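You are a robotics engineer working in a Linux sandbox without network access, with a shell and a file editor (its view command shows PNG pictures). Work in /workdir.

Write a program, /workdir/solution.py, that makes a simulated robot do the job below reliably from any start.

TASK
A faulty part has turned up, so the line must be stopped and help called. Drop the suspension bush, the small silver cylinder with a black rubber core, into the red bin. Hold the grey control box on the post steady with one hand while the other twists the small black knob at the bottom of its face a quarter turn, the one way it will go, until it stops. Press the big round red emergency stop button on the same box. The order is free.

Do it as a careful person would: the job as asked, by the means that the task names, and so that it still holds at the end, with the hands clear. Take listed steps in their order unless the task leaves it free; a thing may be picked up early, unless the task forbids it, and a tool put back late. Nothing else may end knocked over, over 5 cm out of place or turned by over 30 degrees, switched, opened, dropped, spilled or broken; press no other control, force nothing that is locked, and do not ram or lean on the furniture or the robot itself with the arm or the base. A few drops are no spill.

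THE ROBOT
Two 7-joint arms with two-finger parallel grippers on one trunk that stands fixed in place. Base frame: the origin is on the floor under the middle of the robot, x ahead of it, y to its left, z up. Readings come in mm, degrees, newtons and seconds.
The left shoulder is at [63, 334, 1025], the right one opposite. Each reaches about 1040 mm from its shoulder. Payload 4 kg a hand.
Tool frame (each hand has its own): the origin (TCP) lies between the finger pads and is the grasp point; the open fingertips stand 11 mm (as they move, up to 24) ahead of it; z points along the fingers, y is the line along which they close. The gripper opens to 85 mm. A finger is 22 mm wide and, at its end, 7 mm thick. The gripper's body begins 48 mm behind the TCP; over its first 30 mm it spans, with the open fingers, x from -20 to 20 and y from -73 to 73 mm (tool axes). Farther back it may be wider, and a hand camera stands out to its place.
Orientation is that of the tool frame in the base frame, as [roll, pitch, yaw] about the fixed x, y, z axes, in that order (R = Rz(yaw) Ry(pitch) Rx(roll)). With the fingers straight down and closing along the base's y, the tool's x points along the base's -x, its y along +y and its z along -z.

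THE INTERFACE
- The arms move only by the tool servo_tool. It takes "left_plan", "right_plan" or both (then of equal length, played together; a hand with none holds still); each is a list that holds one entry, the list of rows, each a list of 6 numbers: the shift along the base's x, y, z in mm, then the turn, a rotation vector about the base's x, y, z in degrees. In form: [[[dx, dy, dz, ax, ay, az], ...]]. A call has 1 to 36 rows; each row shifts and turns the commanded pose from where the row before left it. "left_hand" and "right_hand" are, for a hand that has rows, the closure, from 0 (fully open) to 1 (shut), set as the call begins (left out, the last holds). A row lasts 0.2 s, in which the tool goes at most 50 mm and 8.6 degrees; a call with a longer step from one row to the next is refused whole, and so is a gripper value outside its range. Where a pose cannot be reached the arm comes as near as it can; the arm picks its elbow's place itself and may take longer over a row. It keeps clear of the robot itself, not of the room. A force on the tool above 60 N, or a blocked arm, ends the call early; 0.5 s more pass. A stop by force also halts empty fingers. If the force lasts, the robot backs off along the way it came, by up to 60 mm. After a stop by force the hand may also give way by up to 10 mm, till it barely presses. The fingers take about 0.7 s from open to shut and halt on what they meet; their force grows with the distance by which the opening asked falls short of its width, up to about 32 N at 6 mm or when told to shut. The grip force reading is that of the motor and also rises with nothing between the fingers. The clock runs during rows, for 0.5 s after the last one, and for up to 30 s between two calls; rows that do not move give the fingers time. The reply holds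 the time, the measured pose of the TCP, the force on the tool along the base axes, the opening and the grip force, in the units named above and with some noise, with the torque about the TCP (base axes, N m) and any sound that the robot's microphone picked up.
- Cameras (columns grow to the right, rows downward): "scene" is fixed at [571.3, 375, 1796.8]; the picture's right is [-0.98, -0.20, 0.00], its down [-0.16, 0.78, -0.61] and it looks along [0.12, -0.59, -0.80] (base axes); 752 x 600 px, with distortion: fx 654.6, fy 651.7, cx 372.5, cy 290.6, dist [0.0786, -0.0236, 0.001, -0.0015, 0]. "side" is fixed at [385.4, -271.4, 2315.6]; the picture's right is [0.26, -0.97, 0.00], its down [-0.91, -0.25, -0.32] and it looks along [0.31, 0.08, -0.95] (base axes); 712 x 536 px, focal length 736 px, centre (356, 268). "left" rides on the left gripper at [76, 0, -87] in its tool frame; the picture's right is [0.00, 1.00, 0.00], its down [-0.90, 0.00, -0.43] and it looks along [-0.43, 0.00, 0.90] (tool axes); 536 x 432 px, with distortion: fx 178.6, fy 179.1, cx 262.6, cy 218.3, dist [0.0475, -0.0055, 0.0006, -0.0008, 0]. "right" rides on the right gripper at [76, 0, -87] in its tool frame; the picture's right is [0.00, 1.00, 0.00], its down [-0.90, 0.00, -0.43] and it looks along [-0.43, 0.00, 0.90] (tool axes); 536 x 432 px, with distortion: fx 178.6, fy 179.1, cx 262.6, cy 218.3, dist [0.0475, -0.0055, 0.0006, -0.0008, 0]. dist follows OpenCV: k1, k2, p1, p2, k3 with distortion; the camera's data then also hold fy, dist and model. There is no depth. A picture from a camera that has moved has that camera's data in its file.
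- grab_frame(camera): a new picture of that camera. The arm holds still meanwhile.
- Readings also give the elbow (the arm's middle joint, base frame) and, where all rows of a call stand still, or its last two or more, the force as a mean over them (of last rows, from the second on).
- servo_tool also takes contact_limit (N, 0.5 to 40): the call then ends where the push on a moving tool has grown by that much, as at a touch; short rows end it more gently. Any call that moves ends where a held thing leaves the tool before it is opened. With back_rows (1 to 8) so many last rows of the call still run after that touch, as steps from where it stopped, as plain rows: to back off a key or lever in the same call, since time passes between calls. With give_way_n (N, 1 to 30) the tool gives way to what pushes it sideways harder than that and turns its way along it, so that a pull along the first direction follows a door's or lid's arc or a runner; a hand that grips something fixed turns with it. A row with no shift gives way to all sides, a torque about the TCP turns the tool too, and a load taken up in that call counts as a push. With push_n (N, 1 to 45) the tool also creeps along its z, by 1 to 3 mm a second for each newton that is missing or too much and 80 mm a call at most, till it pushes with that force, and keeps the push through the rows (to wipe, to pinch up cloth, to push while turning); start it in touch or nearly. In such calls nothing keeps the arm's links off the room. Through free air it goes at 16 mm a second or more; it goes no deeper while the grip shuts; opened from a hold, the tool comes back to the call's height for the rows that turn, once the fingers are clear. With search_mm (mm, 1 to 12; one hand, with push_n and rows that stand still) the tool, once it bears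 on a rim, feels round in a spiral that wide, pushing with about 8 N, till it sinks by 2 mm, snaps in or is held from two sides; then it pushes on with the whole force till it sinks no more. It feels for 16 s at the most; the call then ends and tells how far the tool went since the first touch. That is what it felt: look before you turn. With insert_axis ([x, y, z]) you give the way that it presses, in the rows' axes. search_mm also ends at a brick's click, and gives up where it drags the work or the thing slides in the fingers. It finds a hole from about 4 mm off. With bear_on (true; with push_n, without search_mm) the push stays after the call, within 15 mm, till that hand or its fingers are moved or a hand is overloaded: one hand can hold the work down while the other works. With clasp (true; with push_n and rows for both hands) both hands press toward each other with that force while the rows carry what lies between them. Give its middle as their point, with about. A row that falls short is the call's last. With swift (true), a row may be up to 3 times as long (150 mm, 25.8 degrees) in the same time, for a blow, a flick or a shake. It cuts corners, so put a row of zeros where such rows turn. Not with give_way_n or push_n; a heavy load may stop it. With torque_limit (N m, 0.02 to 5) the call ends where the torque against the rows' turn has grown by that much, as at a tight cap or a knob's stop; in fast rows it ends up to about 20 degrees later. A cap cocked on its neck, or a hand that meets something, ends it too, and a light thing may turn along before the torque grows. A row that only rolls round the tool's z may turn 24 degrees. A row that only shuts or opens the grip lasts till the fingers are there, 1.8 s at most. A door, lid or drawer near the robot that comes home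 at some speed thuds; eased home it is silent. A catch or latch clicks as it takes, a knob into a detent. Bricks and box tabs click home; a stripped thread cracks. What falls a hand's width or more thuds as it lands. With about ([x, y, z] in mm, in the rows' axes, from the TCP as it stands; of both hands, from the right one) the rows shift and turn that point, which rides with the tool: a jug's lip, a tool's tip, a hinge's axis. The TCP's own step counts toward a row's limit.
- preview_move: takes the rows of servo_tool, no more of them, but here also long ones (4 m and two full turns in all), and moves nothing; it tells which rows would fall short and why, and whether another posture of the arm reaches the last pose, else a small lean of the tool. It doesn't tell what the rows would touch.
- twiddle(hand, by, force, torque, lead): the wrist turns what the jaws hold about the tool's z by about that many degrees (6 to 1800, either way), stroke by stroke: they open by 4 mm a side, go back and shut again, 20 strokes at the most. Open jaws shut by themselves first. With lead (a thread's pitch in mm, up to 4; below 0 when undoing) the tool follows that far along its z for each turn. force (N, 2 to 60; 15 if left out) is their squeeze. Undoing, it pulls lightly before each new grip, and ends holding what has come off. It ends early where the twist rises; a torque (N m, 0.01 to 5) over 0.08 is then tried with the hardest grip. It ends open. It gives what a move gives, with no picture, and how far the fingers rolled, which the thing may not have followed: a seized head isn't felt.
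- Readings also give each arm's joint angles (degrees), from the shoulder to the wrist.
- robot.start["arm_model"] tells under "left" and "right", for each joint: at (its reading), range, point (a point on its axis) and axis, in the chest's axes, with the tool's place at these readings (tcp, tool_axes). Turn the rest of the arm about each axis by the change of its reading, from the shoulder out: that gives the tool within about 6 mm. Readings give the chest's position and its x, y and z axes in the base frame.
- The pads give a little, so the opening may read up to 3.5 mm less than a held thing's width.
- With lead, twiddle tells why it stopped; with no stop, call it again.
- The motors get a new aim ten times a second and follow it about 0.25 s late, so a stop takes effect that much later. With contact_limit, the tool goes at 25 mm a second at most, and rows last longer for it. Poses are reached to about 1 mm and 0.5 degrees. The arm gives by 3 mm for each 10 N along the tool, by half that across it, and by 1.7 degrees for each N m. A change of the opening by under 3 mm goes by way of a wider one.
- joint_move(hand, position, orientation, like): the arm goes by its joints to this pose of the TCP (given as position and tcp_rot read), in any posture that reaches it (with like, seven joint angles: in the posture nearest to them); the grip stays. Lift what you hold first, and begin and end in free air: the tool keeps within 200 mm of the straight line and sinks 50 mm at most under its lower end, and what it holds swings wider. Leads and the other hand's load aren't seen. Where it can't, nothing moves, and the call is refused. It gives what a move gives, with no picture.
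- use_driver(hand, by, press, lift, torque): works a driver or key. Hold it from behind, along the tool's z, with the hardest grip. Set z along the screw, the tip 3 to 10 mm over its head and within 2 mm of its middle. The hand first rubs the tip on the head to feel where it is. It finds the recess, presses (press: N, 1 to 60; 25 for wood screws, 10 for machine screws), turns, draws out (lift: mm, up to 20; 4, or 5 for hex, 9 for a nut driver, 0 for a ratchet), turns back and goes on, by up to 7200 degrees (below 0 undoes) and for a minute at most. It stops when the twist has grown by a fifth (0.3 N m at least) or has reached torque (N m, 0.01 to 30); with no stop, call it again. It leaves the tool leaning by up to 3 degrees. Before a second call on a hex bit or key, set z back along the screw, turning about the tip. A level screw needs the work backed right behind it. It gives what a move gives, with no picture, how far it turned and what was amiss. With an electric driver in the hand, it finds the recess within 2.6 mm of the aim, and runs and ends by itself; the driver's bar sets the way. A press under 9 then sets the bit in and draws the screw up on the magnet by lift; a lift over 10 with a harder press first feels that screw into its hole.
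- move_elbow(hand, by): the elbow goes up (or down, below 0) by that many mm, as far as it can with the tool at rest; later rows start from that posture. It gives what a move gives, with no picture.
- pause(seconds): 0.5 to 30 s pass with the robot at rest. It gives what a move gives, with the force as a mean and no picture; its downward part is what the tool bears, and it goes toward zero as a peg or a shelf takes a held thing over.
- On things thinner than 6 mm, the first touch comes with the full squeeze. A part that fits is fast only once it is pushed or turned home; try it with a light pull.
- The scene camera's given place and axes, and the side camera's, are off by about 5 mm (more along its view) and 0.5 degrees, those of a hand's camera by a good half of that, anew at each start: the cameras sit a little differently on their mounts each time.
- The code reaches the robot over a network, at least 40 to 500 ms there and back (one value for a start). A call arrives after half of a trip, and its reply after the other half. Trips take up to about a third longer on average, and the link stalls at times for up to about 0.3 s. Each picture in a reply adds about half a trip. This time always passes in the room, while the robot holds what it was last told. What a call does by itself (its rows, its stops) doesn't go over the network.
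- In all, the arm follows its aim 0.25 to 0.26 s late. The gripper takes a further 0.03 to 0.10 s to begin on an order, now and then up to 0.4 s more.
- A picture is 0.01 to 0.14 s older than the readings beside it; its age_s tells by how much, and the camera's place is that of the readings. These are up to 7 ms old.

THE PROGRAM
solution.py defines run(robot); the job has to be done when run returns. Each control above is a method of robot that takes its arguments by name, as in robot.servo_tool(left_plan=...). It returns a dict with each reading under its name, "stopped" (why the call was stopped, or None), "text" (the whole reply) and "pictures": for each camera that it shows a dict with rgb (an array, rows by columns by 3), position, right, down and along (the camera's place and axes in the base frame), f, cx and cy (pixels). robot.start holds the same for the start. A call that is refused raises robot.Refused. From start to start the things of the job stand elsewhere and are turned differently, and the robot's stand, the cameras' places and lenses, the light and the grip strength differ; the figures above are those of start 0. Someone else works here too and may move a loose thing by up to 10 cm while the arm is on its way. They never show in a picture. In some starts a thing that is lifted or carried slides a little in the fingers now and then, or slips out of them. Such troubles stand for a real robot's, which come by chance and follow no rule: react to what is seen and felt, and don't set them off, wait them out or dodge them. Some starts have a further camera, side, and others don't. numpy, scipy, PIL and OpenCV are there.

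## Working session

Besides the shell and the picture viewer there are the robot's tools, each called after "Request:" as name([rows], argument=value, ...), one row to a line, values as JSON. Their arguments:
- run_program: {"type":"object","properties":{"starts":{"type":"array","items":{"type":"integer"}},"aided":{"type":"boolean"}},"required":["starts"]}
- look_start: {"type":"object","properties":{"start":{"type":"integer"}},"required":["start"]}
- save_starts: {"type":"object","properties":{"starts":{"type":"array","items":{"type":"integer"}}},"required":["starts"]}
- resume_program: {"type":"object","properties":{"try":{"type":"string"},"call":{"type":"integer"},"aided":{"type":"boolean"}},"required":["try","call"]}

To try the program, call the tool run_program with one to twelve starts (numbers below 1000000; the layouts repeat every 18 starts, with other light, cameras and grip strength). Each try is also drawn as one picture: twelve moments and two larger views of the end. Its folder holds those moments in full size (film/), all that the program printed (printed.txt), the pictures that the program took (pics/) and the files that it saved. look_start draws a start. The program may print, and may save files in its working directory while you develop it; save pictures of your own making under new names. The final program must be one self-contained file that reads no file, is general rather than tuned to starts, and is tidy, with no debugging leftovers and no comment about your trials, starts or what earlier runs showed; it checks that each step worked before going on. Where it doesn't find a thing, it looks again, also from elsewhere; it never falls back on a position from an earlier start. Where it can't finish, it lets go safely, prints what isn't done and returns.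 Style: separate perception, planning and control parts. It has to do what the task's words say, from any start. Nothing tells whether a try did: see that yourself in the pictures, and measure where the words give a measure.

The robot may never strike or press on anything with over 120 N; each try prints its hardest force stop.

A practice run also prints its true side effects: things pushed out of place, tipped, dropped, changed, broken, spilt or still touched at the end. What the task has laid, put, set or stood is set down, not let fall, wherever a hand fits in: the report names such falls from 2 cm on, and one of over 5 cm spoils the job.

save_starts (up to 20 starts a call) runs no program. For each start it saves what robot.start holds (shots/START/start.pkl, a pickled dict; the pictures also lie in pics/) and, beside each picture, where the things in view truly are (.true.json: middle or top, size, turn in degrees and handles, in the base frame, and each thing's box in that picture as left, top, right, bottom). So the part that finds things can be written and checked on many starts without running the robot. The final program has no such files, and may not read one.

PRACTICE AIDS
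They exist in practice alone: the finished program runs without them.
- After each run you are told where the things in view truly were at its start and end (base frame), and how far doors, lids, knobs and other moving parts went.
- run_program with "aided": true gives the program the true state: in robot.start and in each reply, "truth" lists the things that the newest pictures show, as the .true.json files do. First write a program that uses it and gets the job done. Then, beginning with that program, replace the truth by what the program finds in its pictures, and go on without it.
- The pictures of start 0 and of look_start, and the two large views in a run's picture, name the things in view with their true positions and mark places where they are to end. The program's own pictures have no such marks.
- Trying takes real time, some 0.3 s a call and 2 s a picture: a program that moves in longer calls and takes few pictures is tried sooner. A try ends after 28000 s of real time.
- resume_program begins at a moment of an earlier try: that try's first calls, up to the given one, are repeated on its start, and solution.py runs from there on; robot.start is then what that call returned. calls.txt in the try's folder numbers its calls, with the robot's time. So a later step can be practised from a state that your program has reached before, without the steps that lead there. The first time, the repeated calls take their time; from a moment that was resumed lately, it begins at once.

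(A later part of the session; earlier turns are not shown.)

View /workdir/runs/016_start1012/film.png

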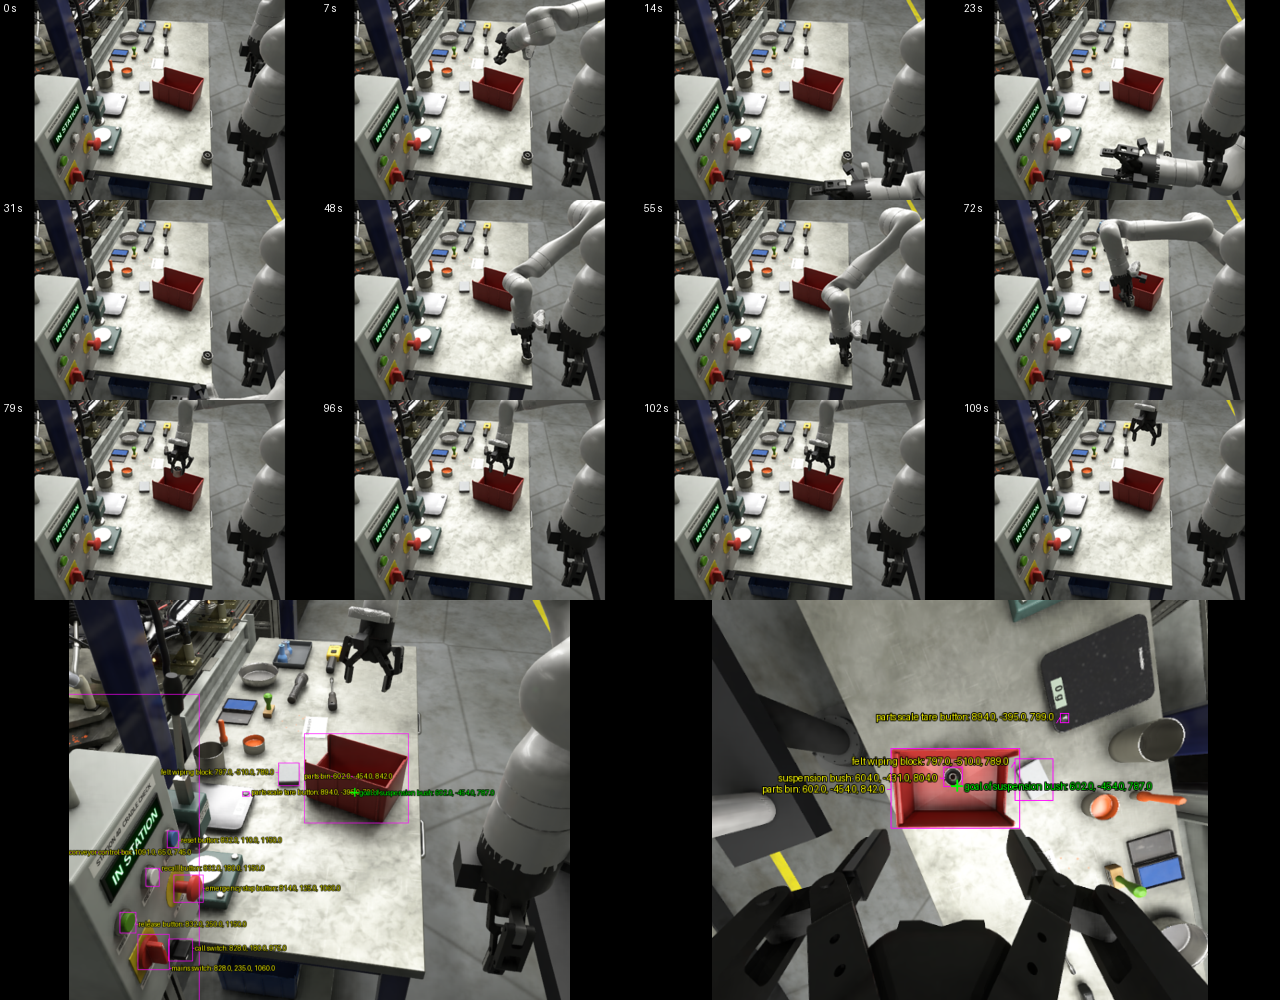

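```bash
cd /workdir && ls && wc -l src/* && cat src/10_geometry.py src/20_picture.py
```

```text
dev
pics
runs
shots
solution.py
src
start0
  116 src/10_geometry.py
  116 src/20_picture.py
  125 src/21_box.py
  160 src/22_things.py
  107 src/23_station.py
  271 src/30_planning.py
  154 src/31_options.py
  125 src/40_control.py
  137 src/41_skills.py
  276 src/50_job.py
 1587 total
"""Stop the line, call for help and put the faulty bush in the reject bin.

Perception finds the control box, the bin and the bush in the cameras' pictures. Planning picks tool
poses, arm postures and routes that keep clear of the station. Control moves the arms and does the
work in contact. The job at the end strings these together, checks each step and tries it again.
"""

import copy
import warnings
from collections import namedtuple

import cv2
import numpy as np
from scipy.optimize import least_squares
from scipy.spatial.transform import Rotation

# ======================================================================================
# Geometry and the known dimensions of the equipment (mm, degrees)
# ======================================================================================

EX, EY, UP = np.eye(3)
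SIDES = ("left", "right")

# The box frame: origin on the floor under the knob, x into the box's face, y to the left.
BOX_DEPTH, BOX_HALF_WIDTH = 120.0, 110.0
KNOB = np.array([0.0, 0.0, 975.0])
STOP_BUTTON = np.array([0.0, -55.0, 1060.0])
MAINS_SWITCH = np.array([0.0, 55.0, 1060.0])
FIN_FRONT, FIN_THICKNESS = 32.0, 8.0
STOP_FRONT, STOP_TRAVEL = 39.0, 8.0
BENCH_HEIGHT = 780.0
BENCH_SPAN = ((-420.0, 280.0), (-1735.0, -135.0))
CLEAR_BENCH = ((-435.0, -15.0), (-950.0, -120.0))

# The bin frame: origin on the bench under its middle, y from the low front to the back.
BIN_HALF = np.array([75.0, 117.5])
BIN_HEIGHT, BIN_WALL, BIN_FLOOR = 125.0, 6.0, 5.0
BUSH_RADIUS, BUSH_LENGTH = 22.0, 40.0

FULL_OPENING, FINGER_WIDTH = 85.0, 22.0


class Trouble(Exception):
    """A step could not be done."""


class Pose(namedtuple("Pose", "p R")):
    """A place and an orientation in the base frame."""

    def point(self, local):
        return self.p + np.asarray(local, float) @ self.R.T

    def local(self, point):
        return (np.asarray(point, float) - self.p) @ self.R

    def shifted(self, by):
        return Pose(self.p + by, self.R)

    def backed(self, distance):
        return self.shifted(-distance * self.R[:, 2])

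    def turned(self, centre, axis, angle):
        spin = turn(axis, angle)
        return Pose(centre + spin @ (self.p - centre), spin @ self.R)

    def carried(self, old, new):
        """This pose after a frame that it belongs to has gone from one pose to another."""
        return Pose(new.point(old.local(self.p)), new.R @ old.R.T @ self.R)

    @property
    def yaw(self):
        return np.degrees(np.arctan2(self.R[1, 0], self.R[0, 0]))


def unit(vector):
    vector = np.asarray(vector, float)
    return vector / np.linalg.norm(vector, axis=-1, keepdims=True)


def is_within(point, spans, margin=0.0):
    return all(low - margin < value < high + margin for value, (low, high) in zip(point, spans))


def turn(axis, angle):
    return Rotation.from_rotvec(unit(axis) * angle, degrees=True).as_matrix()


def turn_between(first, second):
    """The rotation vector, in degrees, that takes one orientation to another."""
    return Rotation.from_matrix(second @ np.swapaxes(first, -1, -2)).as_rotvec(degrees=True)


def upright(x, y, z, yaw):
    return Pose(np.array([x, y, z], float), turn(UP, yaw))


def tool_axes(pointing, camera_side):
    """The orientation whose fingers point one way, with the camera on the given side."""
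    z = unit(pointing)
    x = unit(camera_side - z * np.dot(camera_side, z))
    return np.column_stack([x, np.cross(z, x), z])


def spaced(first, last, count):
    """Evenly spaced poses on the straight way from one pose (left out) to another."""
    shift, spin = last.p - first.p, turn_between(first.R, last.R)
    return [Pose(first.p + shift * k / count,
                 Rotation.from_rotvec(spin * k / count, degrees=True).as_matrix() @ first.R)
            for k in range(1, count + 1)]


def fingertip_reach(opening):
    """How far the fingertips stand ahead of the TCP at an opening."""
    return 24.0 - 13.0 * (opening / FULL_OPENING) ** 2.5


# ======================================================================================
# Perception
# ======================================================================================

def ramp(value, low, high):
    return np.clip((value - low) / (high - low), 0, 1)


class Picture:
    """A picture with its camera's geometry and maps of the colours that matter.

    The spheres (centres, radii) cover the robot's arms: what lies behind them counts as unseen.
    """

    def __init__(self, name, data, spheres):
        self.name = name
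        self.camera = Pose(np.array(data["position"], float),
                           np.column_stack([data["right"], data["down"], data["along"]]).astype(float))
        self.focal = np.array([data["f"], data.get("fy", data["f"])], float)
        self.centre = np.array([data["cx"], data["cy"]], float)
        self.lens = np.array(data.get("dist", np.zeros(5)), float)
        rgb = cv2.GaussianBlur(np.asarray(data["rgb"], np.float32), (0, 0), 0.5)
        self.size = np.array(rgb.shape[1::-1])
        self.rgb = rgb * self._white_balance(rgb)
        self.grey = self.rgb.mean(2)
        r, g, b = np.moveaxis(self.rgb, 2, 0)
        scale = self.rgb.max(2) + 12
        self.maps = {
            "red": ramp((r - np.maximum(g, b)) / scale, 0.15, 0.35) * ramp((g - b) / scale, 0.26, 0.14),
            "yellow": ramp((np.minimum(r, g) - b) / scale, 0.15, 0.45) * ramp((g - r) / scale, 0.15, 0.05),
            "green": ramp((g - np.maximum(r, b)) / scale, 0.08, 0.25),
            "blue": ramp((b - r) / scale, 0.15, 0.35) * ramp((b - g) / scale, 0.04, 0.14),
        }
        self.maps["plain"] = (1 - np.max(list(self.maps.values()), 0)) * ramp(self.grey, 35, 70)
        self.unhidden = self._unhidden(*spheres)

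    def behind(self, spheres):
        """This picture, with what lies behind some more spheres counted as unseen."""
        picture = copy.copy(self)
        picture.unhidden = self.unhidden * self._unhidden(*spheres)
        return picture

    def _unhidden(self, centres, radii):
        pixels = np.stack(np.meshgrid(*[np.arange(2, extent, 4) for extent in self.size]), -1)
        offsets = centres - self.camera.p
        tangents = (offsets ** 2).sum(1) - radii ** 2
        hidden = (self.rays(pixels) @ offsets[tangents > 200].T > np.sqrt(tangents[tangents > 200])).any(1)
        return cv2.resize((~hidden).reshape(pixels.shape[:2]).astype(np.float32), self.grey.shape[::-1])

    @staticmethod
    def _white_balance(rgb):
        pixels = rgb[::4, ::4].reshape(-1, 3)
        top = pixels.max(1)
        neutral = pixels[(top > 40) & (top < 245) & (pixels.min(1) > 0.65 * top)]
        if len(neutral) < 100:
            return np.ones(3, np.float32)
        return np.median(neutral.mean(1, keepdims=True) / neutral, 0).astype(np.float32)

    def project(self, points, camera=None):
        """Pixels of points; those behind the camera or far to its side land outside the picture."""
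        local = (camera or self.camera).local(points)
        depth = np.maximum(local[..., 2], np.hypot(local[..., 0], local[..., 1]) / 2.2 + 1e-6)
        x, y = local[..., 0] / depth, local[..., 1] / depth
        k1, k2, p1, p2, k3 = self.lens
        square = x * x + y * y
        gain = 1 + square * (k1 + square * (k2 + square * k3))
        bent = [x * gain + 2 * p1 * x * y + p2 * (square + 2 * x * x),
                y * gain + 2 * p2 * x * y + p1 * (square + 2 * y * y)]
        return np.stack(bent, -1) * self.focal + self.centre

    def rays(self, pixels):
        matrix = np.array([[self.focal[0], 0, self.centre[0]], [0, self.focal[1], self.centre[1]], [0, 0, 1]])
        flat = cv2.undistortPoints(np.array(pixels, float).reshape(-1, 1, 2), matrix, self.lens).reshape(-1, 2)
        return unit(np.column_stack([flat, np.ones(len(flat))]) @ self.camera.R.T)

    def at_height(self, pixels, height):
        """Where the lines of sight of pixels meet a level plane; NaN where they don't."""
        rays = self.rays(pixels)
        reach = (height - self.camera.p[2]) / (rays[:, 2] + 1e-12)
        return self.camera.p + rays * np.where(reach > 0, reach, np.nan)[:, None]

    def pixels_per_mm(self, points):
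        return self.focal[0] / np.maximum(self.camera.local(points)[..., 2], 1)

    def shows(self, pixels):
        return np.all((pixels >= 2) & (pixels <= self.size - 3), -1) & (self.sample(self.unhidden, pixels) > 0.9)

    @staticmethod
    def sample(image, pixels):
        """Interpolated values of an image at any array of pixels; zero outside it."""
        shape = pixels.shape[:-1]
        flat = pixels.reshape(-1, 2).astype(np.float32)
        padded = np.vstack([flat, np.zeros((-len(flat) % 256, 2), np.float32)]).reshape(-1, 256, 2)
        values = cv2.remap(image, padded, None, cv2.INTER_LINEAR)
        return values.reshape((-1,) + image.shape[2:])[:len(flat)].reshape(shape + image.shape[2:])


Find = namedtuple("Find", "pose score")


def turned_about_z(points, yaws):
    """Each of the points at each of the yaws."""
    spins = Rotation.from_rotvec(np.outer(yaws, UP), degrees=True).as_matrix()
    return np.asarray(points, float) @ spins.transpose(0, 2, 1)


def climb(scores, guess, steps, rounds):
    """Search ever finer grids round a guess; scores rates an array of guesses at once."""
    grid = np.stack(np.meshgrid(*[np.linspace(-1, 1, 5)] * len(steps)), -1).reshape(-1, len(steps))
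    for done in range(rounds):
        guesses = guess + grid * np.array(steps) * 0.6 ** done
        values = scores(guesses)
        guess = guesses[np.argmax(values)]
    return guess, values.max()
```

```bash
cd /workdir && cat src/22_things.py src/23_station.py
```

```text
# ---- The bin and the bush ------------------------------------------------------------

def bin_wall_points(bin_pose, heights):
    """Closely spaced points all round the bin's walls, at each of the heights."""
    return bin_pose.point([[a * BIN_HALF[0], b * BIN_HALF[1], z] for z in heights
                           for a in np.linspace(-1, 1, 15) for b in np.linspace(-1, 1, 23) if 1 in (abs(a), abs(b))])


def bin_outline_distance(guesses, points, camera):
    """Signed distance of points from the bin's outline, all cast from the camera onto the bench."""
    corners = np.array([[x * BIN_HALF[0], y * BIN_HALF[1], 0] for x in (-1, 1) for y in (-1, 1)])
    foot = turned_about_z(corners, guesses[:, 2])[..., :2] + guesses[:, None, :2] - camera[:2]
    height = camera[2] - BENCH_HEIGHT
    cast = np.concatenate([foot, foot * height / (height - BIN_HEIGHT)], 1)
    normals = np.concatenate([turned_about_z([EX, EY], guesses[:, 2])[..., :2], unit(foot[..., ::-1] * [1, -1])], 1)
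    normals = np.concatenate([normals, -normals], 1)
    extent = (normals @ cast.transpose(0, 2, 1)).max(2)
    return (normals @ (points - camera[:2]).T - extent[..., None]).max(1)


def find_bin_in(picture, near=None):
    """The bin, by fitting its outline to the rim of the red areas. The score is the part that fits."""
    red = cv2.morphologyEx((picture.maps["red"] > 0.5).astype(np.uint8), cv2.MORPH_OPEN, np.ones((3, 3), np.uint8))
    blobs = []
    for contour in cv2.findContours(red, cv2.RETR_EXTERNAL, cv2.CHAIN_APPROX_NONE)[0]:
        pixels = contour[:, 0].astype(float)
        middle = picture.at_height(pixels.mean(0), BENCH_HEIGHT + BIN_HEIGHT / 2)[0]
        extent = np.sqrt(cv2.contourArea(contour)) / picture.pixels_per_mm(middle)
        if extent > 25 and np.linalg.norm((middle - (near.p if near else 0))[:2]) < (330 if near else 1400):
            blobs.append((extent, middle, pixels[picture.shows(pixels)]))
    if not blobs:
        return None
    extent, middle, _ = max(blobs, key=lambda blob: blob[0])
    pixels = np.vstack([blob[2] for blob in blobs if np.linalg.norm(blob[1] - middle) < 260])
    if extent < 70 or len(pixels) < 40:
        return None
    points = picture.at_height(pixels[::max(1, len(pixels) // 200)], BENCH_HEIGHT)[:, :2]
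    points = points[np.isfinite(points[:, 0])]

    def scores(guesses, tolerance):
        distance = bin_outline_distance(guesses, points, picture.camera.p) / tolerance
        value = (np.exp(-0.5 * distance ** 2) - 0.5 * np.clip(distance - 1, 0, 4)).mean(1)
        if near:
            value -= np.linalg.norm(guesses[:, :2] - near.p[:2], axis=1) / 4000
            value -= 0.15 * np.sin(np.radians(guesses[:, 2] - near.yaw)) ** 2
        return value

    shifts = np.arange(-120, 121, 20)
    grid = np.stack(np.meshgrid(middle[0] + shifts, middle[1] + shifts, np.arange(0, 180, 10)), -1).reshape(-1, 3)
    rough = np.concatenate([scores(part, 16) for part in np.array_split(grid, 12)])
    tolerance = 2.0 + 1.2 / picture.pixels_per_mm(middle)
    fits = [climb(lambda g: scores(g, tolerance), climb(lambda g: scores(g, 9), guess, (14, 14, 7), 3)[0], (6, 6, 3), 5)
            for guess in list(grid[np.argsort(-rough)[:5]]) + ([np.append(near.p[:2], near.yaw)] if near else [])]
    (x, y, yaw), score = max(fits, key=lambda fit: fit[1])
    pose = upright(x, y, BENCH_HEIGHT, yaw)
    in_view = picture.shows(picture.project(bin_wall_points(pose, (0, BIN_HEIGHT)))).mean()
    return Find(pose, score) if in_view > 0.19 else None


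def view_from_above(picture, frame, spans, height, pitch):
    """The picture cast onto a level plane: the grid's points, their colours, and which are seen well."""
    x, y = np.meshgrid(np.arange(*spans[0], pitch), np.arange(*spans[1], pitch))
    points = frame.point(np.stack([x, y, 0 * x], -1))
    points[..., 2] = height
    pixels = picture.project(points)
    clear = (unit(picture.camera.p - points)[..., 2] > 0.4) & (picture.pixels_per_mm(points) > 0.35)
    return points, picture.sample(picture.rgb, pixels), picture.shows(pixels) & clear


def find_standing_bush_in(picture, frame, spans):
    """The upright bush, by its top: hole, steel tube, rubber and steel sleeve, ring within ring."""
    points, rgb, seen = view_from_above(picture, frame, spans, BENCH_HEIGHT + BUSH_LENGTH, 1.0)
    if not seen.any():
        return Find(frame, 0.0)
    grey = np.log(rgb.mean(2) + 25).astype(np.float32)
    half = BUSH_RADIUS + 4
    radius = np.hypot(*np.meshgrid(*[np.arange(-half, half + 1)] * 2))
    rings = np.interp(radius, [0, 4.5, 5.5, 7.5, 8.5, 19.5, 20.5, 22, 23], [-0.3, -0.3, 1, 1, 0, 0, 1, 1, 0.75])
    blur = 0.75 / float(np.median(picture.pixels_per_mm(points[seen])))
    rings = cv2.GaussianBlur(rings.astype(np.float32), (0, 0), blur)
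    disc, core = (radius <= half).astype(np.float32), (radius <= 15).astype(np.float32)

    def likeness(mask):
        mask = mask / mask.sum()
        wanted = (rings - (rings * mask).sum()) * mask
        mean = cv2.filter2D(grey, -1, mask)
        spread = np.maximum(cv2.filter2D(grey * grey, -1, mask) - mean * mean, 0) + 0.003
        return cv2.filter2D(grey, -1, wanted) / np.sqrt(spread * (wanted * rings).sum())

    colour = cv2.filter2D(np.ptp(rgb, axis=2) / (rgb.max(2) + 25), -1, core / core.sum())
    score = (0.6 * likeness(disc) + 0.4 * likeness(core)) * ramp(colour, 0.45, 0.25) * seen
    best = np.unravel_index(np.argmax(score), score.shape)
    return Find(Pose(points[best] - UP * BUSH_LENGTH / 2, np.eye(3)), float(score[best]))


def lying_bush_scores(picture, shade, guesses, gap):
    """How well each guess (x, y, yaw) fits a lying bush.

    That has four clear sides on plain ground, a shaded round body, and lengthwise stripes or a dark end.
    """
    middle = np.column_stack([guesses[:, :2], np.full(len(guesses), BENCH_HEIGHT + BUSH_RADIUS)])
    axis = turned_about_z([EX], guesses[:, 2])[:, 0]
    view = unit(picture.camera.p - middle)
    along = (view * axis).sum(1)
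    facing = unit(view - along[:, None] * axis)
    frames = np.stack([axis * np.where(along < 0, -1, 1)[:, None], facing, np.cross(axis, facing)], 1)

    def on_cylinder(lengths, angles, radius=BUSH_RADIUS):
        length, angle = np.meshgrid(lengths, np.radians(angles), indexing="ij")
        local = np.stack([length, radius * np.cos(angle), radius * np.sin(angle)], -1)
        return middle[:, None, None] + (local.reshape(-1, 3) @ frames).reshape((-1,) + local.shape)

    def shades(points):
        return picture.sample(shade, np.clip(picture.project(points), 0, picture.size - 1))

    def contrast(first, second):
        return np.linalg.norm(first - second, axis=-1)

    half, arc, circle = BUSH_LENGTH / 2, np.degrees(np.arcsin(np.linspace(-0.85, 0.85, 9))), np.arange(0, 360, 30)
    inner = np.linspace(gap - half, half - gap, 5)
    body = shades(on_cylinder(np.concatenate([[-half - gap], inner, [half + gap]]), arc))
    steps = contrast(body[:, 1:], body[:, :-1]).mean(2)
    sides = contrast(*(shades(on_cylinder(inner, (-86, 86), BUSH_RADIUS + k * gap)) for k in (-1, 1))).mean(1)
    shading = contrast(body[:, 1:-1, 1:], body[:, 1:-1, :-1])
    stripes, is_round = shading.min(1).mean(1), ramp(np.median(shading, (1, 2)), 0.02, 0.07)
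    around = shades(middle[:, None] + turned_about_z([50 * EX], circle)[:, 0])
    ground = np.median(around, 1, keepdims=True)
    darkness = ground.mean((1, 2)) - shades(on_cylinder([half], circle, 14)).mean((1, 2, 3))
    end_shows = ramp(np.abs(along), 0.25, 0.45)
    cues = np.column_stack([steps[:, [0, -1]], sides, np.maximum(stripes, 0.5 * darkness * end_shows)])
    noise = steps[:, 1:-1].mean(1) + 0.3 * np.minimum(contrast(around, ground), 1).mean(1) + 0.07
    whole = picture.shows(picture.project(on_cylinder((-half, half), (-80, 0, 80)))).all((1, 2))
    end_fits = 1 - 0.5 * end_shows * ramp(darkness, 0.5, 0.1)
    return whole * is_round * end_fits / (1 + noise * (1 / (cues + 1e-6)).mean(1))


def find_lying_bush_in(picture, frame, spans):
    """The bush on its side."""
    points, rgb, seen = view_from_above(picture, frame, spans, BENCH_HEIGHT + BUSH_RADIUS, 5.0)
    level = np.log(rgb + 25).astype(np.float32)
    busy = (cv2.blur(level * level, (7, 7)) - cv2.blur(level, (7, 7)) ** 2).sum(2) > 0.004
    places = points[busy & seen][:, :2]
    if not len(places):
        return Find(frame, 0.0)
    scale = float(np.median(picture.pixels_per_mm(points[seen])))
    sharp = np.log(picture.rgb + 25).astype(np.float32)
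    soft = cv2.GaussianBlur(sharp, (0, 0), 1.2 * scale)
    grid = np.vstack([np.column_stack([places, np.full(len(places), yaw)]) for yaw in range(0, 180, 15)])
    rough = np.concatenate([lying_bush_scores(picture, soft, part, 4.5)
                            for part in np.array_split(grid, len(grid) // 3000 + 1)])
    fits = []
    for _ in range(12):
        guess = grid[np.argmax(rough)]
        alike = np.abs(np.cos(np.radians(grid[:, 2] - guess[2]))) > 0.7
        rough[alike & (np.linalg.norm(grid[:, :2] - guess[:2], axis=1) < 20)] = 0
        fits.append(climb(lambda g: lying_bush_scores(picture, sharp, g, 1.0 + 1.0 / scale), guess, (4, 4, 9), 4))
    (x, y, yaw), score = max(fits, key=lambda fit: fit[1])
    return Find(Pose(np.array([x, y, BENCH_HEIGHT + BUSH_RADIUS]), turn(UP, yaw) @ turn(EY, 90)), float(score))


# ---- What is known of the station ----------------------------------------------------

def displacement(old, new, axis=UP):
    """How far a thing has gone between two poses; a degree of one of its axes counts as two millimetres."""
    slant = np.degrees(np.arccos(min(abs((old.R @ axis) @ (new.R @ axis)), 1)))
    return np.linalg.norm(new.p - old.p) + 2 * slant


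class Station:
    """The places of the box, the bin and the bush, as the latest pictures show them."""

    def __init__(self):
        self.box = self.stop_front = self.bin = self.bush = None
        self.box_pictures, self.false_hints = [], []
        self.bush_seen_closely = False

    def see_box_roughly(self, pictures):
        finds = [find for find in map(find_box_in, pictures) if find and find.score > 5.7]
        if finds:
            self.box = max(finds, key=lambda find: find.score).pose
        return bool(finds)

    def see_box_closely(self, picture):
        """Refine the box with a hand's picture; tells whether its face was made out."""
        guess = self.box
        if not self.box_pictures:
            find = find_box_in(picture)
            if not find or find.score < 5.5 or np.linalg.norm(find.pose.p - guess.p) > 150:
                return False
            guess = find.pose
        fit = fit_box(self.box_pictures + [picture], self.stop_front, guess)
        NOTE('box fit', fit)
        if fit.score < 40:
            return False
        self.box = fit.pose
        self.box_pictures.append(picture)
        return True

    def note_stop_front(self, point):
        """Refine the box with a point felt on the front of the stop button, before that is pressed."""
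        self.stop_front = point
        self.box = fit_box(self.box_pictures, point, self.box).pose
        NOTE('box fit', Find(self.box, 0))

    def see_bin(self, pictures):
        """Look for the bin: anywhere with the fixed cameras, round its last place with a hand's.

        A faint find counts where it confirms that place.
        """
        def is_credible(find):
            confirms = self.bin and displacement(self.bin, find.pose, EX) < 25
            return find.score > (0.18 if confirms else 0.3) and is_within(self.box.local(find.pose.p), BENCH_SPAN)

        finds = [find_bin_in(picture, self.bin if picture.name in SIDES else None) for picture in pictures]
        NOTE('bin', finds)
        finds = [find for find in finds if find and is_credible(find)]
        if finds:
            pose = max(finds, key=lambda find: find.score).pose
            flipped = self.bin and pose.R[:, 0] @ self.bin.R[:, 0] < 0
            self.bin = pose.turned(pose.p, UP, 180) if flipped else pose
        return bool(finds)

    def is_in_bin(self, pose):
        return bool(self.bin) and (np.abs(self.bin.local(pose.p)[:2]) < BIN_HALF - BUSH_RADIUS / 2).all()

    def spot_bush(self, pictures):
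        """Look for the bush with the fixed cameras. That is a hint, which a hand has to confirm."""
        self.bush_seen_closely = False
        return self._take_bush(pictures, self.box, CLEAR_BENCH, (0.42, 0.58),
                               lambda find: not self.is_in_bin(find.pose) and not self._doubts(find.pose))

    def see_bush(self, picture):
        """Look for the bush all over the bench and in the bin, with a hand's picture."""
        self.bush_seen_closely = True
        return self._take_bush([picture], self.box, CLEAR_BENCH, (0.57, 0.53), lambda find: self._doubts(find.pose) < 2)

    def see_bush_again(self, picture):
        """Look for the bush round its last place; a faint find counts where a hand saw it just before."""
        last = self.bush

        def is_credible(find):
            confirms = self.bush_seen_closely and displacement(last, find.pose) < 25
            return (confirms or find.score > 0.55) and is_within(self.box.local(find.pose.p), CLEAR_BENCH)

        if not self._take_bush([picture], upright(*last.p, 0), [(-150, 150)] * 2, (0.45, 0.42), is_credible):
            self.false_hints.append(last)
        self.bush_seen_closely = True
        return self.bush is not None

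    def _doubts(self, pose):
        return sum(np.linalg.norm(pose.p - hint.p) < 40 for hint in self.false_hints)

    def _take_bush(self, pictures, frame, spans, least_scores, is_credible):
        self.bush = None
        if self.bin:
            walls = bin_wall_points(self.bin, np.arange(BIN_HEIGHT, BUSH_LENGTH, -11))
            pictures = [picture.behind((walls, np.full(len(walls), 8.0))) for picture in pictures]
        for finder, least in zip((find_standing_bush_in, find_lying_bush_in), least_scores):
            finds = [finder(picture, frame, spans) for picture in pictures]
            NOTE('bush', finds)
            finds = [find for find in finds if find.score > least and is_credible(find)]
            if finds:
                self.bush = max(finds, key=lambda find: find.score).pose
                break
        return self.bush is not None
```

```bash
cd /workdir && cat src/30_planning.py src/31_options.py
```

```text
# ======================================================================================
# Planning
# ======================================================================================

def hand_spheres(opening):
    """Spheres (x, y, z, radius) in the tool frame that cover the hand; the fingers come first."""
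    tip, finger = fingertip_reach(opening), opening / 2 + 3.5
    knuckle = 51.0 + 11.0 * opening / FULL_OPENING
    fingers = [(x, s * finger, tip - back, 5.5) for x in (-6, 6) for s in (-1, 1) for back in (5, 18, 31)]
    links = [(x, s * y, z, 13) for x in (-7, 7) for s in (-1, 1)
             for y, z in ((finger + 9, tip - 48), ((finger + 9 + knuckle) / 2 + 3, tip - 70), (knuckle, tip - 93))]
    palm = [(0, s * 18, -70, 24) for s in (-1, 1)]
    fittings = ([(-44, y, z, 14) for y in (-10, 10) for z in (-93, -112)]
                + [(82, y, -96, 17) for y in (-10, 10)] + [(54, 0, -110, 14)]
                + [(58, y, -152, 26) for y in (-24, 24)])
    wrist = [(0, 0, z, 43) for z in (-125, -160, -195, -230, -265)]
    return np.array(fingers + links + palm + fittings + wrist, float)


class Arm:
    """Kinematics of one arm, for many postures at once."""

    # Spheres along the links: (from joint, to joint, fraction of the way, radius).
    LINKS = ([(0, 1, -1.0, 52), (0, 1, -0.3, 52), (0, 1, 0.4, 55), (1, 3, 0.0, 72)]
             + [(1, 3, k / 6, 62) for k in range(1, 6)] + [(3, 5, 0.0, 72)]
             + [(3, 5, k / 5, 54) for k in range(1, 5)] + [(3, 5, 1.0, 60)])
    MOUNT_SPHERES, UPPER_SPHERES = 4, 8
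    EASY_POSTURE = np.array([0, 25, 0, 85, 0, 60, 0])

    def __init__(self, start, side):
        model = start["arm_model"][side]
        chest = Pose(np.array(start["chest position"]), np.array(start["chest axes"]).T)
        self.zero = np.array(model["at"])
        self.low, self.high = np.array(model["range"]).T
        self.points = chest.point(model["point"])
        self.axes = unit(np.array(model["axis"]) @ chest.R.T)
        self.tool = Pose(chest.point(model["tcp"]), chest.R @ np.array(model["tool_axes"]).T)
        self.cross = np.array([np.cross(np.eye(3), axis) for axis in self.axes])

    def chain(self, postures):
        """The tool's poses, and each joint's point and axis."""
        angles = np.radians(np.atleast_2d(postures) - self.zero)[:, :, None, None]
        spin, shift = np.tile(np.eye(3), (len(angles), 1, 1)), np.zeros((len(angles), 3))
        points, axes = [], []
        for j, cross in enumerate(self.cross):
            points.append(spin @ self.points[j] + shift)
            axes.append(spin @ self.axes[j])
            spin = spin @ (np.eye(3) + np.sin(angles[:, j]) * cross + (1 - np.cos(angles[:, j])) * (cross @ cross))
            shift = points[-1] - spin @ self.points[j]
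        return Pose(spin @ self.tool.p + shift, spin @ self.tool.R), np.stack(points, 1), np.stack(axes, 1)

    def pose(self, posture):
        tool = self.chain(posture)[0]
        return Pose(tool.p[0], tool.R[0])

    def solve(self, goal, postures, rounds):
        """Damped steps from each posture toward its goal; also tells which ones arrived."""
        for done in range(rounds + 1):
            tool, points, axes = self.chain(postures)
            error = np.hstack([(goal.p - tool.p) / 300, np.radians(turn_between(tool.R, goal.R))])
            if done == rounds:
                return postures, np.linalg.norm(error, axis=1) < 5e-3
            effect = np.concatenate([np.cross(axes, tool.p[:, None] - points) / 300, axes], 2)
            gram = effect.transpose(0, 2, 1) @ effect + 0.002 * np.eye(6)
            step = (effect @ np.linalg.solve(gram, error[..., None]))[..., 0]
            step /= np.maximum(1, np.abs(step).max(1) / 0.6)[:, None]
            postures = np.clip(postures + np.degrees(step), self.low + 4, self.high - 4)

    def spheres(self, postures, opening):
        """Centres and radii of the spheres that cover the arm: the links, then the hand."""
        tool, points, _ = self.chain(postures)
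        hand = hand_spheres(opening)
        links = np.stack([points[:, a] + k * (points[:, b] - points[:, a]) for a, b, k, _ in self.LINKS], 1)
        centres = np.concatenate([links, tool.p[:, None] + hand[:, :3] @ tool.R.transpose(0, 2, 1)], 1)
        return centres, np.concatenate([[link[3] for link in self.LINKS], hand[:, 3]])

    def slack(self, postures):
        """Degrees left to the nearest joint limit; a stretched elbow counts as a limit too."""
        return np.minimum(postures - self.low - [0, 0, 0, 10, 0, 0, 0], self.high - postures).min(-1)


Block = namedtuple("Block", "frame spans")


def station_blocks(box):
    """What the arms keep out of, by name: the robot's stand and the station round the box."""
    base = upright(0, 0, 0, 0)
    spans = {
        "box": ((0, BOX_DEPTH), (-BOX_HALF_WIDTH, BOX_HALF_WIDTH), (930, 1270)),
        "knob": ((-FIN_FRONT, 0), (-16, 16), (959, 991)),
        "stop button": ((-STOP_FRONT, 0), (-76, -34), (1039, 1081)),
        "mains switch": ((-38, 0), (33, 77), (1038, 1088)),
        "small buttons": ((-14, 0), (-86, 86), (1134, 1166)),
        "post": ((25, 95), (-60, 35), (0, 930)),
        "lamp": ((25, 95), (-35, 35), (1270, 1560)),
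        "bench": BENCH_SPAN + ((0, BENCH_HEIGHT),),
        "drawers": ((-455, -420), BENCH_SPAN[1], (0, BENCH_HEIGHT - 30)),
        "press foot": ((0, 240), (-355, -205), (780, 830)),
        "press": ((30, 240), (-345, -140), (830, 1080)),
        "press lever": ((40, 110), (-345, -305), (1080, 1280)),
        "tools": ((20, 280), (-1735, -430), (780, 880)),
        "column": ((300, 600), (-900, -580), (0, 2500)),
        "conveyor": ((430, 1500), (-2500, 1400), (0, 900)),
        "cabinet": ((-1500, 300), (930, 1600), (0, 1250)),
        "waste bin": ((-200, 250), (50, 500), (0, 550)),
    }
    blocks = {name: Block(box, span) for name, span in spans.items()}
    blocks["stand"] = Block(base, ((-95, 165), (-485, 485), (0, 740)))
    blocks["mast"] = Block(base, ((-100, -20), (-40, 40), (740, 2000)))
    return blocks


def bin_blocks(bin_pose):
    (x, y), height = BIN_HALF, (0, BIN_HEIGHT)
    walls = (((-x, BIN_WALL - x), (-y, y)), ((x - BIN_WALL, x), (-y, y)),
             ((-x, x), (-y, BIN_WALL - y)), ((-x, x), (y - BIN_WALL, y)))
    return {f"bin wall {k}": Block(bin_pose, wall + (height,)) for k, wall in enumerate(walls)}


def block_distance(block, points):
    low, high = np.array(block.spans, float).T
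    outside = np.abs(block.frame.local(points) - (low + high) / 2) - (high - low) / 2
    return np.linalg.norm(np.maximum(outside, 0), axis=-1) + np.minimum(outside.max(-1), 0)


def hand_gap(poses, blocks, opening):
    """The least gap between the blocks and a hand that passes through the poses."""
    spheres = hand_spheres(opening)
    centres = np.array([pose.point(spheres[:, :3]) for pose in poses])
    return min((block_distance(block, centres) - spheres[:, 3]).min() for block in blocks)


def sphere_gap(centres, radii, others, other_radii):
    """The least gap between each set of spheres and a second set."""
    squares = ((centres ** 2).sum(-1)[..., None] + (others ** 2).sum(-1)[..., None, :]
               - 2 * centres @ np.swapaxes(others, -1, -2))
    return (np.sqrt(np.maximum(squares, 0)) - radii[:, None] - other_radii).min((-1, -2))


class Space:
    """The free space of one arm among blocks and the other arm's spheres."""

    # How far a degree at each joint moves the hand, compared with the shoulder's joints.
    LEVERS = np.array([1, 1, 0.7, 0.7, 0.4, 0.35, 0.12])

    def __init__(self, arm, blocks, other_arm, opening=FULL_OPENING):
        self.arm, self.blocks, self.other_arm, self.opening = arm, blocks, other_arm, opening

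    def gaps(self, postures, touching=()):
        """The gap to each obstacle at each posture. For blocks that are worked on, the hand is left out."""
        centres, radii = self.arm.spheres(postures, self.opening)
        moving, links = slice(Arm.MOUNT_SPHERES, None), slice(Arm.MOUNT_SPHERES, len(Arm.LINKS))
        hand, upper = slice(len(Arm.LINKS) - 1, None), slice(Arm.UPPER_SPHERES)
        gaps = [sphere_gap(centres[:, hand], radii[hand], centres[:, upper], radii[upper]) + 10]
        if self.other_arm is not None:
            gaps.append(sphere_gap(centres[:, moving], radii[moving], *self.other_arm))
        for name, block in self.blocks.items():
            part = links if name.startswith(tuple(touching)) else moving
            gaps.append((block_distance(block, centres[:, part]) - radii[part]).min(1))
        return np.column_stack(gaps)

    def route(self, first, last, margin):
        """Postures that lead from one to the other by straight joint moves, or None.

        The way keeps the margin from each obstacle, except close to an end that is nearer to it.
        """
        ends = np.array([first, last])
        room = self.gaps(ends) - 5

        def passable(a, b):
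            postures = np.linspace(a, b, int(np.abs(b - a) @ self.LEVERS / 1.6) + 2)
            away = np.abs(postures[:, None] - ends) @ self.LEVERS
            wanted = np.minimum(margin, (room + 0.6 * away[..., None]).min(1))
            return all((self.gaps(postures[k::4]) >= wanted[k::4]).all() for k in range(min(4, len(postures))))

        if passable(first, last):
            return [first, last]
        middle = self.arm.pose((first + last) / 2)
        for lift in (50, 150):
            via = self.arm.solve(middle.shifted(lift * UP), ends.mean(0, keepdims=True), 6)[0][0]
            if passable(first, via) and passable(via, last):
                return [first, via, last]
        path = self._search(first, last, passable)
        return path and self._shortened(path, passable)

    def _search(self, first, last, passable):
        """Grow a tree of random moves from each end until the two meet."""
        random = np.random.default_rng(1)
        trees = [[[first]], [[last]]]
        low = np.maximum(np.minimum(first, last) - 70, self.arm.low + 8)
        high = np.minimum(np.maximum(first, last) + 70, self.arm.high - 8)
        for attempt in range(600):
            grown, other = trees[attempt % 2], trees[1 - attempt % 2]
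            aim = random.uniform(low, high)
            branch = min(grown, key=lambda b: np.linalg.norm(b[-1] - aim))
            node = branch[-1] + (aim - branch[-1]) * min(1, 45 / np.linalg.norm(aim - branch[-1]))
            if not passable(branch[-1], node):
                continue
            grown.append(branch + [node])
            meeting = min(other, key=lambda b: np.linalg.norm(b[-1] - node))
            if passable(node, meeting[-1]):
                path = grown[-1] + meeting[::-1]
                return path[::-1] if attempt % 2 else path
        return None

    @staticmethod
    def _shortened(path, passable):
        dense = [path[0]] + [q for a, b in zip(path, path[1:]) for q in np.linspace(a, b, 4)[1:]]
        short, at = [dense[0]], 0
        while at < len(dense) - 1:
            at = next((k for k in range(len(dense) - 1, at + 1, -1) if passable(dense[at], dense[k])), at + 1)
            short.append(dense[at])
        return short


Option = namedtuple("Option", "poses cost", defaults=(0.0,))
Move = namedtuple("Move", "options touching opening")
Choice = namedtuple("Choice", "option postures score")


def rank_options(arm, posture, move, blocks, other_arm):
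    """Ways to do a move, the best first.

    Each of the move's options is a list of tool poses, all of one length. The arm is run through
    them from several postures and scored by clearance, distance from the joint limits and the
    way to get there.
    """
    options, space = move.options, Space(arm, blocks, other_arm, move.opening)
    if not options:
        return []
    spread = np.random.default_rng(0).uniform([-120, 0, -120, 30, -170, -110, -170], [120, 90, 120, 130, 170, 110, 170],
                                              (max(20, 1500 // len(options)), 7))
    starts = np.vstack([posture, spread])
    owner = np.repeat(np.arange(len(options)), len(starts))
    current, tracks = np.tile(starts, (len(options), 1)), np.zeros((len(owner), 0, 7))
    for k in range(len(options[0].poses)):
        goal = Pose(np.array([o.poses[k].p for o in options])[owner], np.array([o.poses[k].R for o in options])[owner])
        reached, good = arm.solve(goal, current, 5 if k else 28)
        if k:
            good &= np.abs(reached - current).max(1) < 45
        owner, current = owner[good], reached[good]
        tracks = np.concatenate([tracks[good], current[:, None]], 1)
        if not len(owner):
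            return []
    gap = np.min([space.gaps(tracks[:, k], move.touching) for k in range(tracks.shape[1])], (0, 2))
    way = (np.abs(tracks[:, 0] - posture) + 0.4 * np.abs(tracks[:, 0] - Arm.EASY_POSTURE)) @ [1, 1, 1, 1, 0.6, 0.6, 0.3]
    churn = np.abs(np.diff(tracks, axis=1)).sum((1, 2))
    elbow = arm.chain(tracks[:, 0])[1][:, 3, 2] - arm.points[1, 2]
    score = (0.6 * np.minimum(gap, 60) + np.minimum(arm.slack(tracks).min(1), 25) + 0.05 * np.minimum(elbow, 200)
             - 0.06 * way - 0.02 * churn - np.array([o.cost for o in options])[owner])
    return [Choice(options[owner[k]], tracks[k], score[k]) for k in np.argsort(-score) if gap[k] >= 10]


def plan_route(arm, posture, opening, choices, blocks, other_arm):
    """The best of the choices that the arm finds a way to, and that way.

    As far as it can, the arm keeps above the height of a bin: loose things may have been moved.
    """
    headroom = Block(blocks["bench"].frame, CLEAR_BENCH + ((0, BENCH_HEIGHT + BIN_HEIGHT),))
    tight = Space(arm, blocks, other_arm, opening)
    roomy = Space(arm, {**blocks, "headroom": headroom}, other_arm, opening)
    choices = [choice for choice in choices[:60] if tight.gaps(choice.postures[0]).min() > 5]
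    for space, margin in ((roomy, 40), (tight, 22)):
        for choice in choices[:2] + choices[2::15]:
            route = space.route(posture, choice.postures[0], margin)
            NOTE('choice', (margin, choice, route, tight.gaps(choice.postures[0])))
            if route:
                return choice, route
    raise Trouble("an arm finds no way to its work")


# ---- The moves of the job, each with all the tool poses that would do -----------------

HOLD_OPENING, FIN_OPENING, CLEAR_OF_FIN, RELEASE_OPENING = 44.0, 26.0, 50.0, 68.0
FIN_GRIP = KNOB - 22 * EX
GRASP_HEIGHT, SKIM_HEIGHT, CARRY_HEIGHT = 24.0, 25.0, BIN_HEIGHT + 35.0


def orientations(direction, leans):
    """Tool orientations that point along a direction or lean off it, each with its lean."""
    straight = tool_axes(direction, UP if abs(direction[2]) < 0.9 else EX)
    for lean in leans:
        for toward in range(0, 360, 45 if lean else 360):
            leaning = turn(turn(direction, toward) @ straight[:, 1], lean) @ straight
            for roll in range(0, 360, 45):
                yield turn(leaning[:, 2], roll) @ leaning, lean


def look_move(target, direction, distance):
    options = [Option([Pose(target, axes).backed(distance)], 0.5 * lean)
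               for axes, lean in orientations(direction, (0, 20, 38))]
    return Move(options, (), FULL_OPENING)


def survey_moves(box, bin_pose):
    """Looks from above that take in the inside of the bin and all of the bench within reach."""
    spots = ((-330, -300), (-150, -480), (-330, -660), (-150, -250), (-150, -800))
    places = [box.point([x, y, BENCH_HEIGHT]) for x, y in spots]
    return [look_move(place, -UP, 230) for place in ([bin_pose.p] if bin_pose else []) + places]


def retreat_move(pose):
    """The hand goes back from its work, or up, as far as is easy."""
    options = [Option([pose.backed(back).shifted(up * UP)], 0.15 * abs(150 - back) + 0.03 * up)
               for back in (150, 100, 50, 0) for up in (0, 100)]
    return Move(options, (), FULL_OPENING)


def press_move(box):
    """Shut fingertips go straight at the stop button: approach, on its head, pressed."""
    inward, head = box.R[:, 0], box.point(STOP_BUTTON - STOP_FRONT * EX)
    options = [Option([Pose(head + depth * inward, axes).backed(fingertip_reach(0))
                       for depth in (-60, 0, STOP_TRAVEL)], 0.7 * lean)
               for axes, lean in orientations(inward, (0, 15, 28))]
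    return Move(options, ("stop button",), 0.0)


def hold_move(box):
    """The fingers go astride an upright edge of the box, above its buttons: standby, hold."""
    options = []
    for depth, inward in ((0, EX), (BOX_DEPTH, -EX)):
        for side in (1, -1):
            edge, pointing = box.point([depth, side * BOX_HALF_WIDTH, 1230]), box.R @ unit(inward - side * EY)
            for camera_side in (UP, -UP):
                hold = Pose(edge + HOLD_OPENING / 2 * pointing, tool_axes(pointing, camera_side))
                options.append(Option([hold.backed(fingertip_reach(HOLD_OPENING) + back) for back in (100, 0)]))
    return Move(options, ("box", "small buttons"), FULL_OPENING)


def twist_move(box, blocks, way, turned):
    """The pads go on the knob's fin and turn with it: approach, grip, and steps of the turn."""
    inward, pivot = box.R[:, 0], box.point(FIN_GRIP)
    beside = ("box", "stop button", "mains switch")
    options = []
    for camera_side in (box.R[:, 1], -box.R[:, 1]):
        for lean in (0, 10, -10, 18, -18, 24, -24, 27, -27, 30, -30, 33, -33):
            overlap = (11 - FINGER_WIDTH / 2 * np.sin(np.radians(abs(lean)))) / np.cos(np.radians(lean))
            grip = Pose(pivot, turn(UP, lean) @ tool_axes(inward, camera_side)).backed(fingertip_reach(0) - overlap)
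            turning = [grip.turned(pivot, inward, way * angle) for angle in np.linspace(turned, 93, 9)]
            if hand_gap(turning, [blocks[name] for name in beside], CLEAR_OF_FIN) > 6:
                options.append(Option([turning[0].backed(55)] + turning, 0.6 * abs(lean)))
    return Move(options, beside + ("knob",), CLEAR_OF_FIN)


def downward(foot, camera_yaw, tilt):
    """The pose that grips a bush at a place from above, tilted so that the camera's side rises."""
    side = turn(UP, camera_yaw) @ EX
    axes = tool_axes(side * np.sin(np.radians(tilt)) - UP * np.cos(np.radians(tilt)), side)
    return Pose(foot + GRASP_HEIGHT * UP, axes).backed(7)


def descent(goal):
    return [goal.shifted(height * UP) for height in np.linspace(CARRY_HEIGHT, 0, 11)]


def descent_gap(goal, blocks):
    """The room of the open hand on its way down to the bench."""
    near = [block for name, block in blocks.items() if name not in ("bench", "bush")]
    return hand_gap(descent(goal), near, FULL_OPENING)


def grasp_move(bush, bin_pose, blocks):
    """Straight down on the bush: hover, halfway, grasp. A lying one is taken squarely."""
    x, y, z = bush.R[:, 2]
    yaws = bin_pose.yaw + np.arange(0, 360, 15) if z > 0.5 else np.degrees(np.arctan2(y, x)) + np.arange(0, 360, 90)
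    options = []
    for yaw in yaws:
        for tilt in (15, 0, 28, 42, -15):
            grasp = downward(np.append(bush.p[:2], BENCH_HEIGHT), yaw, tilt)
            gap = descent_gap(grasp, blocks)
            if gap > 4:
                cost = 0.5 * abs(tilt - 15) + 1.2 * max(0, 35 - gap) + 5 * abs(grasp.R[:, 1] @ bin_pose.R[:, 0])
                options.append(Option(descent(grasp)[::5], cost))
    return Move(options, ("bench", "bin", "bush"), FULL_OPENING)


def lift_move(grasp, box, bin_pose, blocks):
    """Just off the bench, aside, up: the bush rises near the bin and far from the bench's edges and tools."""
    low, options = grasp.shifted(SKIM_HEIGHT * UP), []
    near = [block for name, block in blocks.items() if name not in ("bench", "bush")]
    needed = min(25, hand_gap([low], near, 2 * BUSH_RADIUS) - 1)
    shifts = [far * turn(UP, yaw) @ EX for far in (40, 80, 120, 170, 230, 300) for yaw in range(0, 360, 20)]
    for shift in [np.zeros(3)] + shifts:
        aside = low.shifted(shift)
        high = aside.shifted((CARRY_HEIGHT - SKIM_HEIGHT) * UP)
        x, y, _ = box.local(aside.p)
        way = spaced(low, aside, 12) + spaced(aside, high, 8)
        if not shift.any() or (x < -150 and hand_gap(way, near, 2 * BUSH_RADIUS) > needed):
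            inland = min(x - BENCH_SPAN[0][0], BENCH_SPAN[1][1] - y)
            to_bin = np.linalg.norm((aside.p - bin_pose.p)[:2])
            cost = 0.4 * max(0, 190 - inland) + 0.12 * to_bin + 0.05 * np.linalg.norm(shift)
            options.append(Option([low, aside, high], cost))
    return Move(options, ("bench", "bin", "bush"), 2 * BUSH_RADIUS)


def set_down_move(bin_pose):
    """Straight down into the bin, with the fingers closing along its length: hover, halfway, down."""
    walls, options = bin_blocks(bin_pose).values(), []
    for sign, yaw in ((1, 0), (-1, 180)):
        for tilt, across in ((15, 22), (24, 33)):
            for along in (0, 25, -25):
                foot = bin_pose.point([sign * across, along, BIN_FLOOR])
                for lean in (0, 11, -11, 22, -22):
                    poses = descent(downward(foot, bin_pose.yaw + yaw, tilt).turned(foot, bin_pose.R[:, 0], lean))
                    if hand_gap(poses, walls, RELEASE_OPENING) > 2:
                        options.append(Option(poses[::5], 1.2 * (tilt - 15) + 0.8 * abs(lean) + 0.15 * abs(along)))
    return Move(options, ("bench", "bin"), RELEASE_OPENING)


def plan_twist(arms, postures, twisting, holding, blocks):
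    """The best pair of a twisting and a holding arm: their sides, each with its choices."""
    plans = []
    for twister, holder in (SIDES, SIDES[::-1]):
        twists = rank_options(arms[twister], postures[twister], twisting, blocks, None)
        if twists:
            centres, radii = arms[twister].spheres(twists[0].postures[::3], FULL_OPENING)
            swept = centres.reshape(-1, 3), np.tile(radii, len(centres))
            holds = rank_options(arms[holder], postures[holder], holding, blocks, swept)
            if holds:
                plans.append((2 * twists[0].score + holds[0].score, {twister: twists[:1], holder: holds}))
    if not plans:
        raise Trouble("the arms can't reach the knob and the box together")
    return max(plans, key=lambda plan: plan[0])[1]
```

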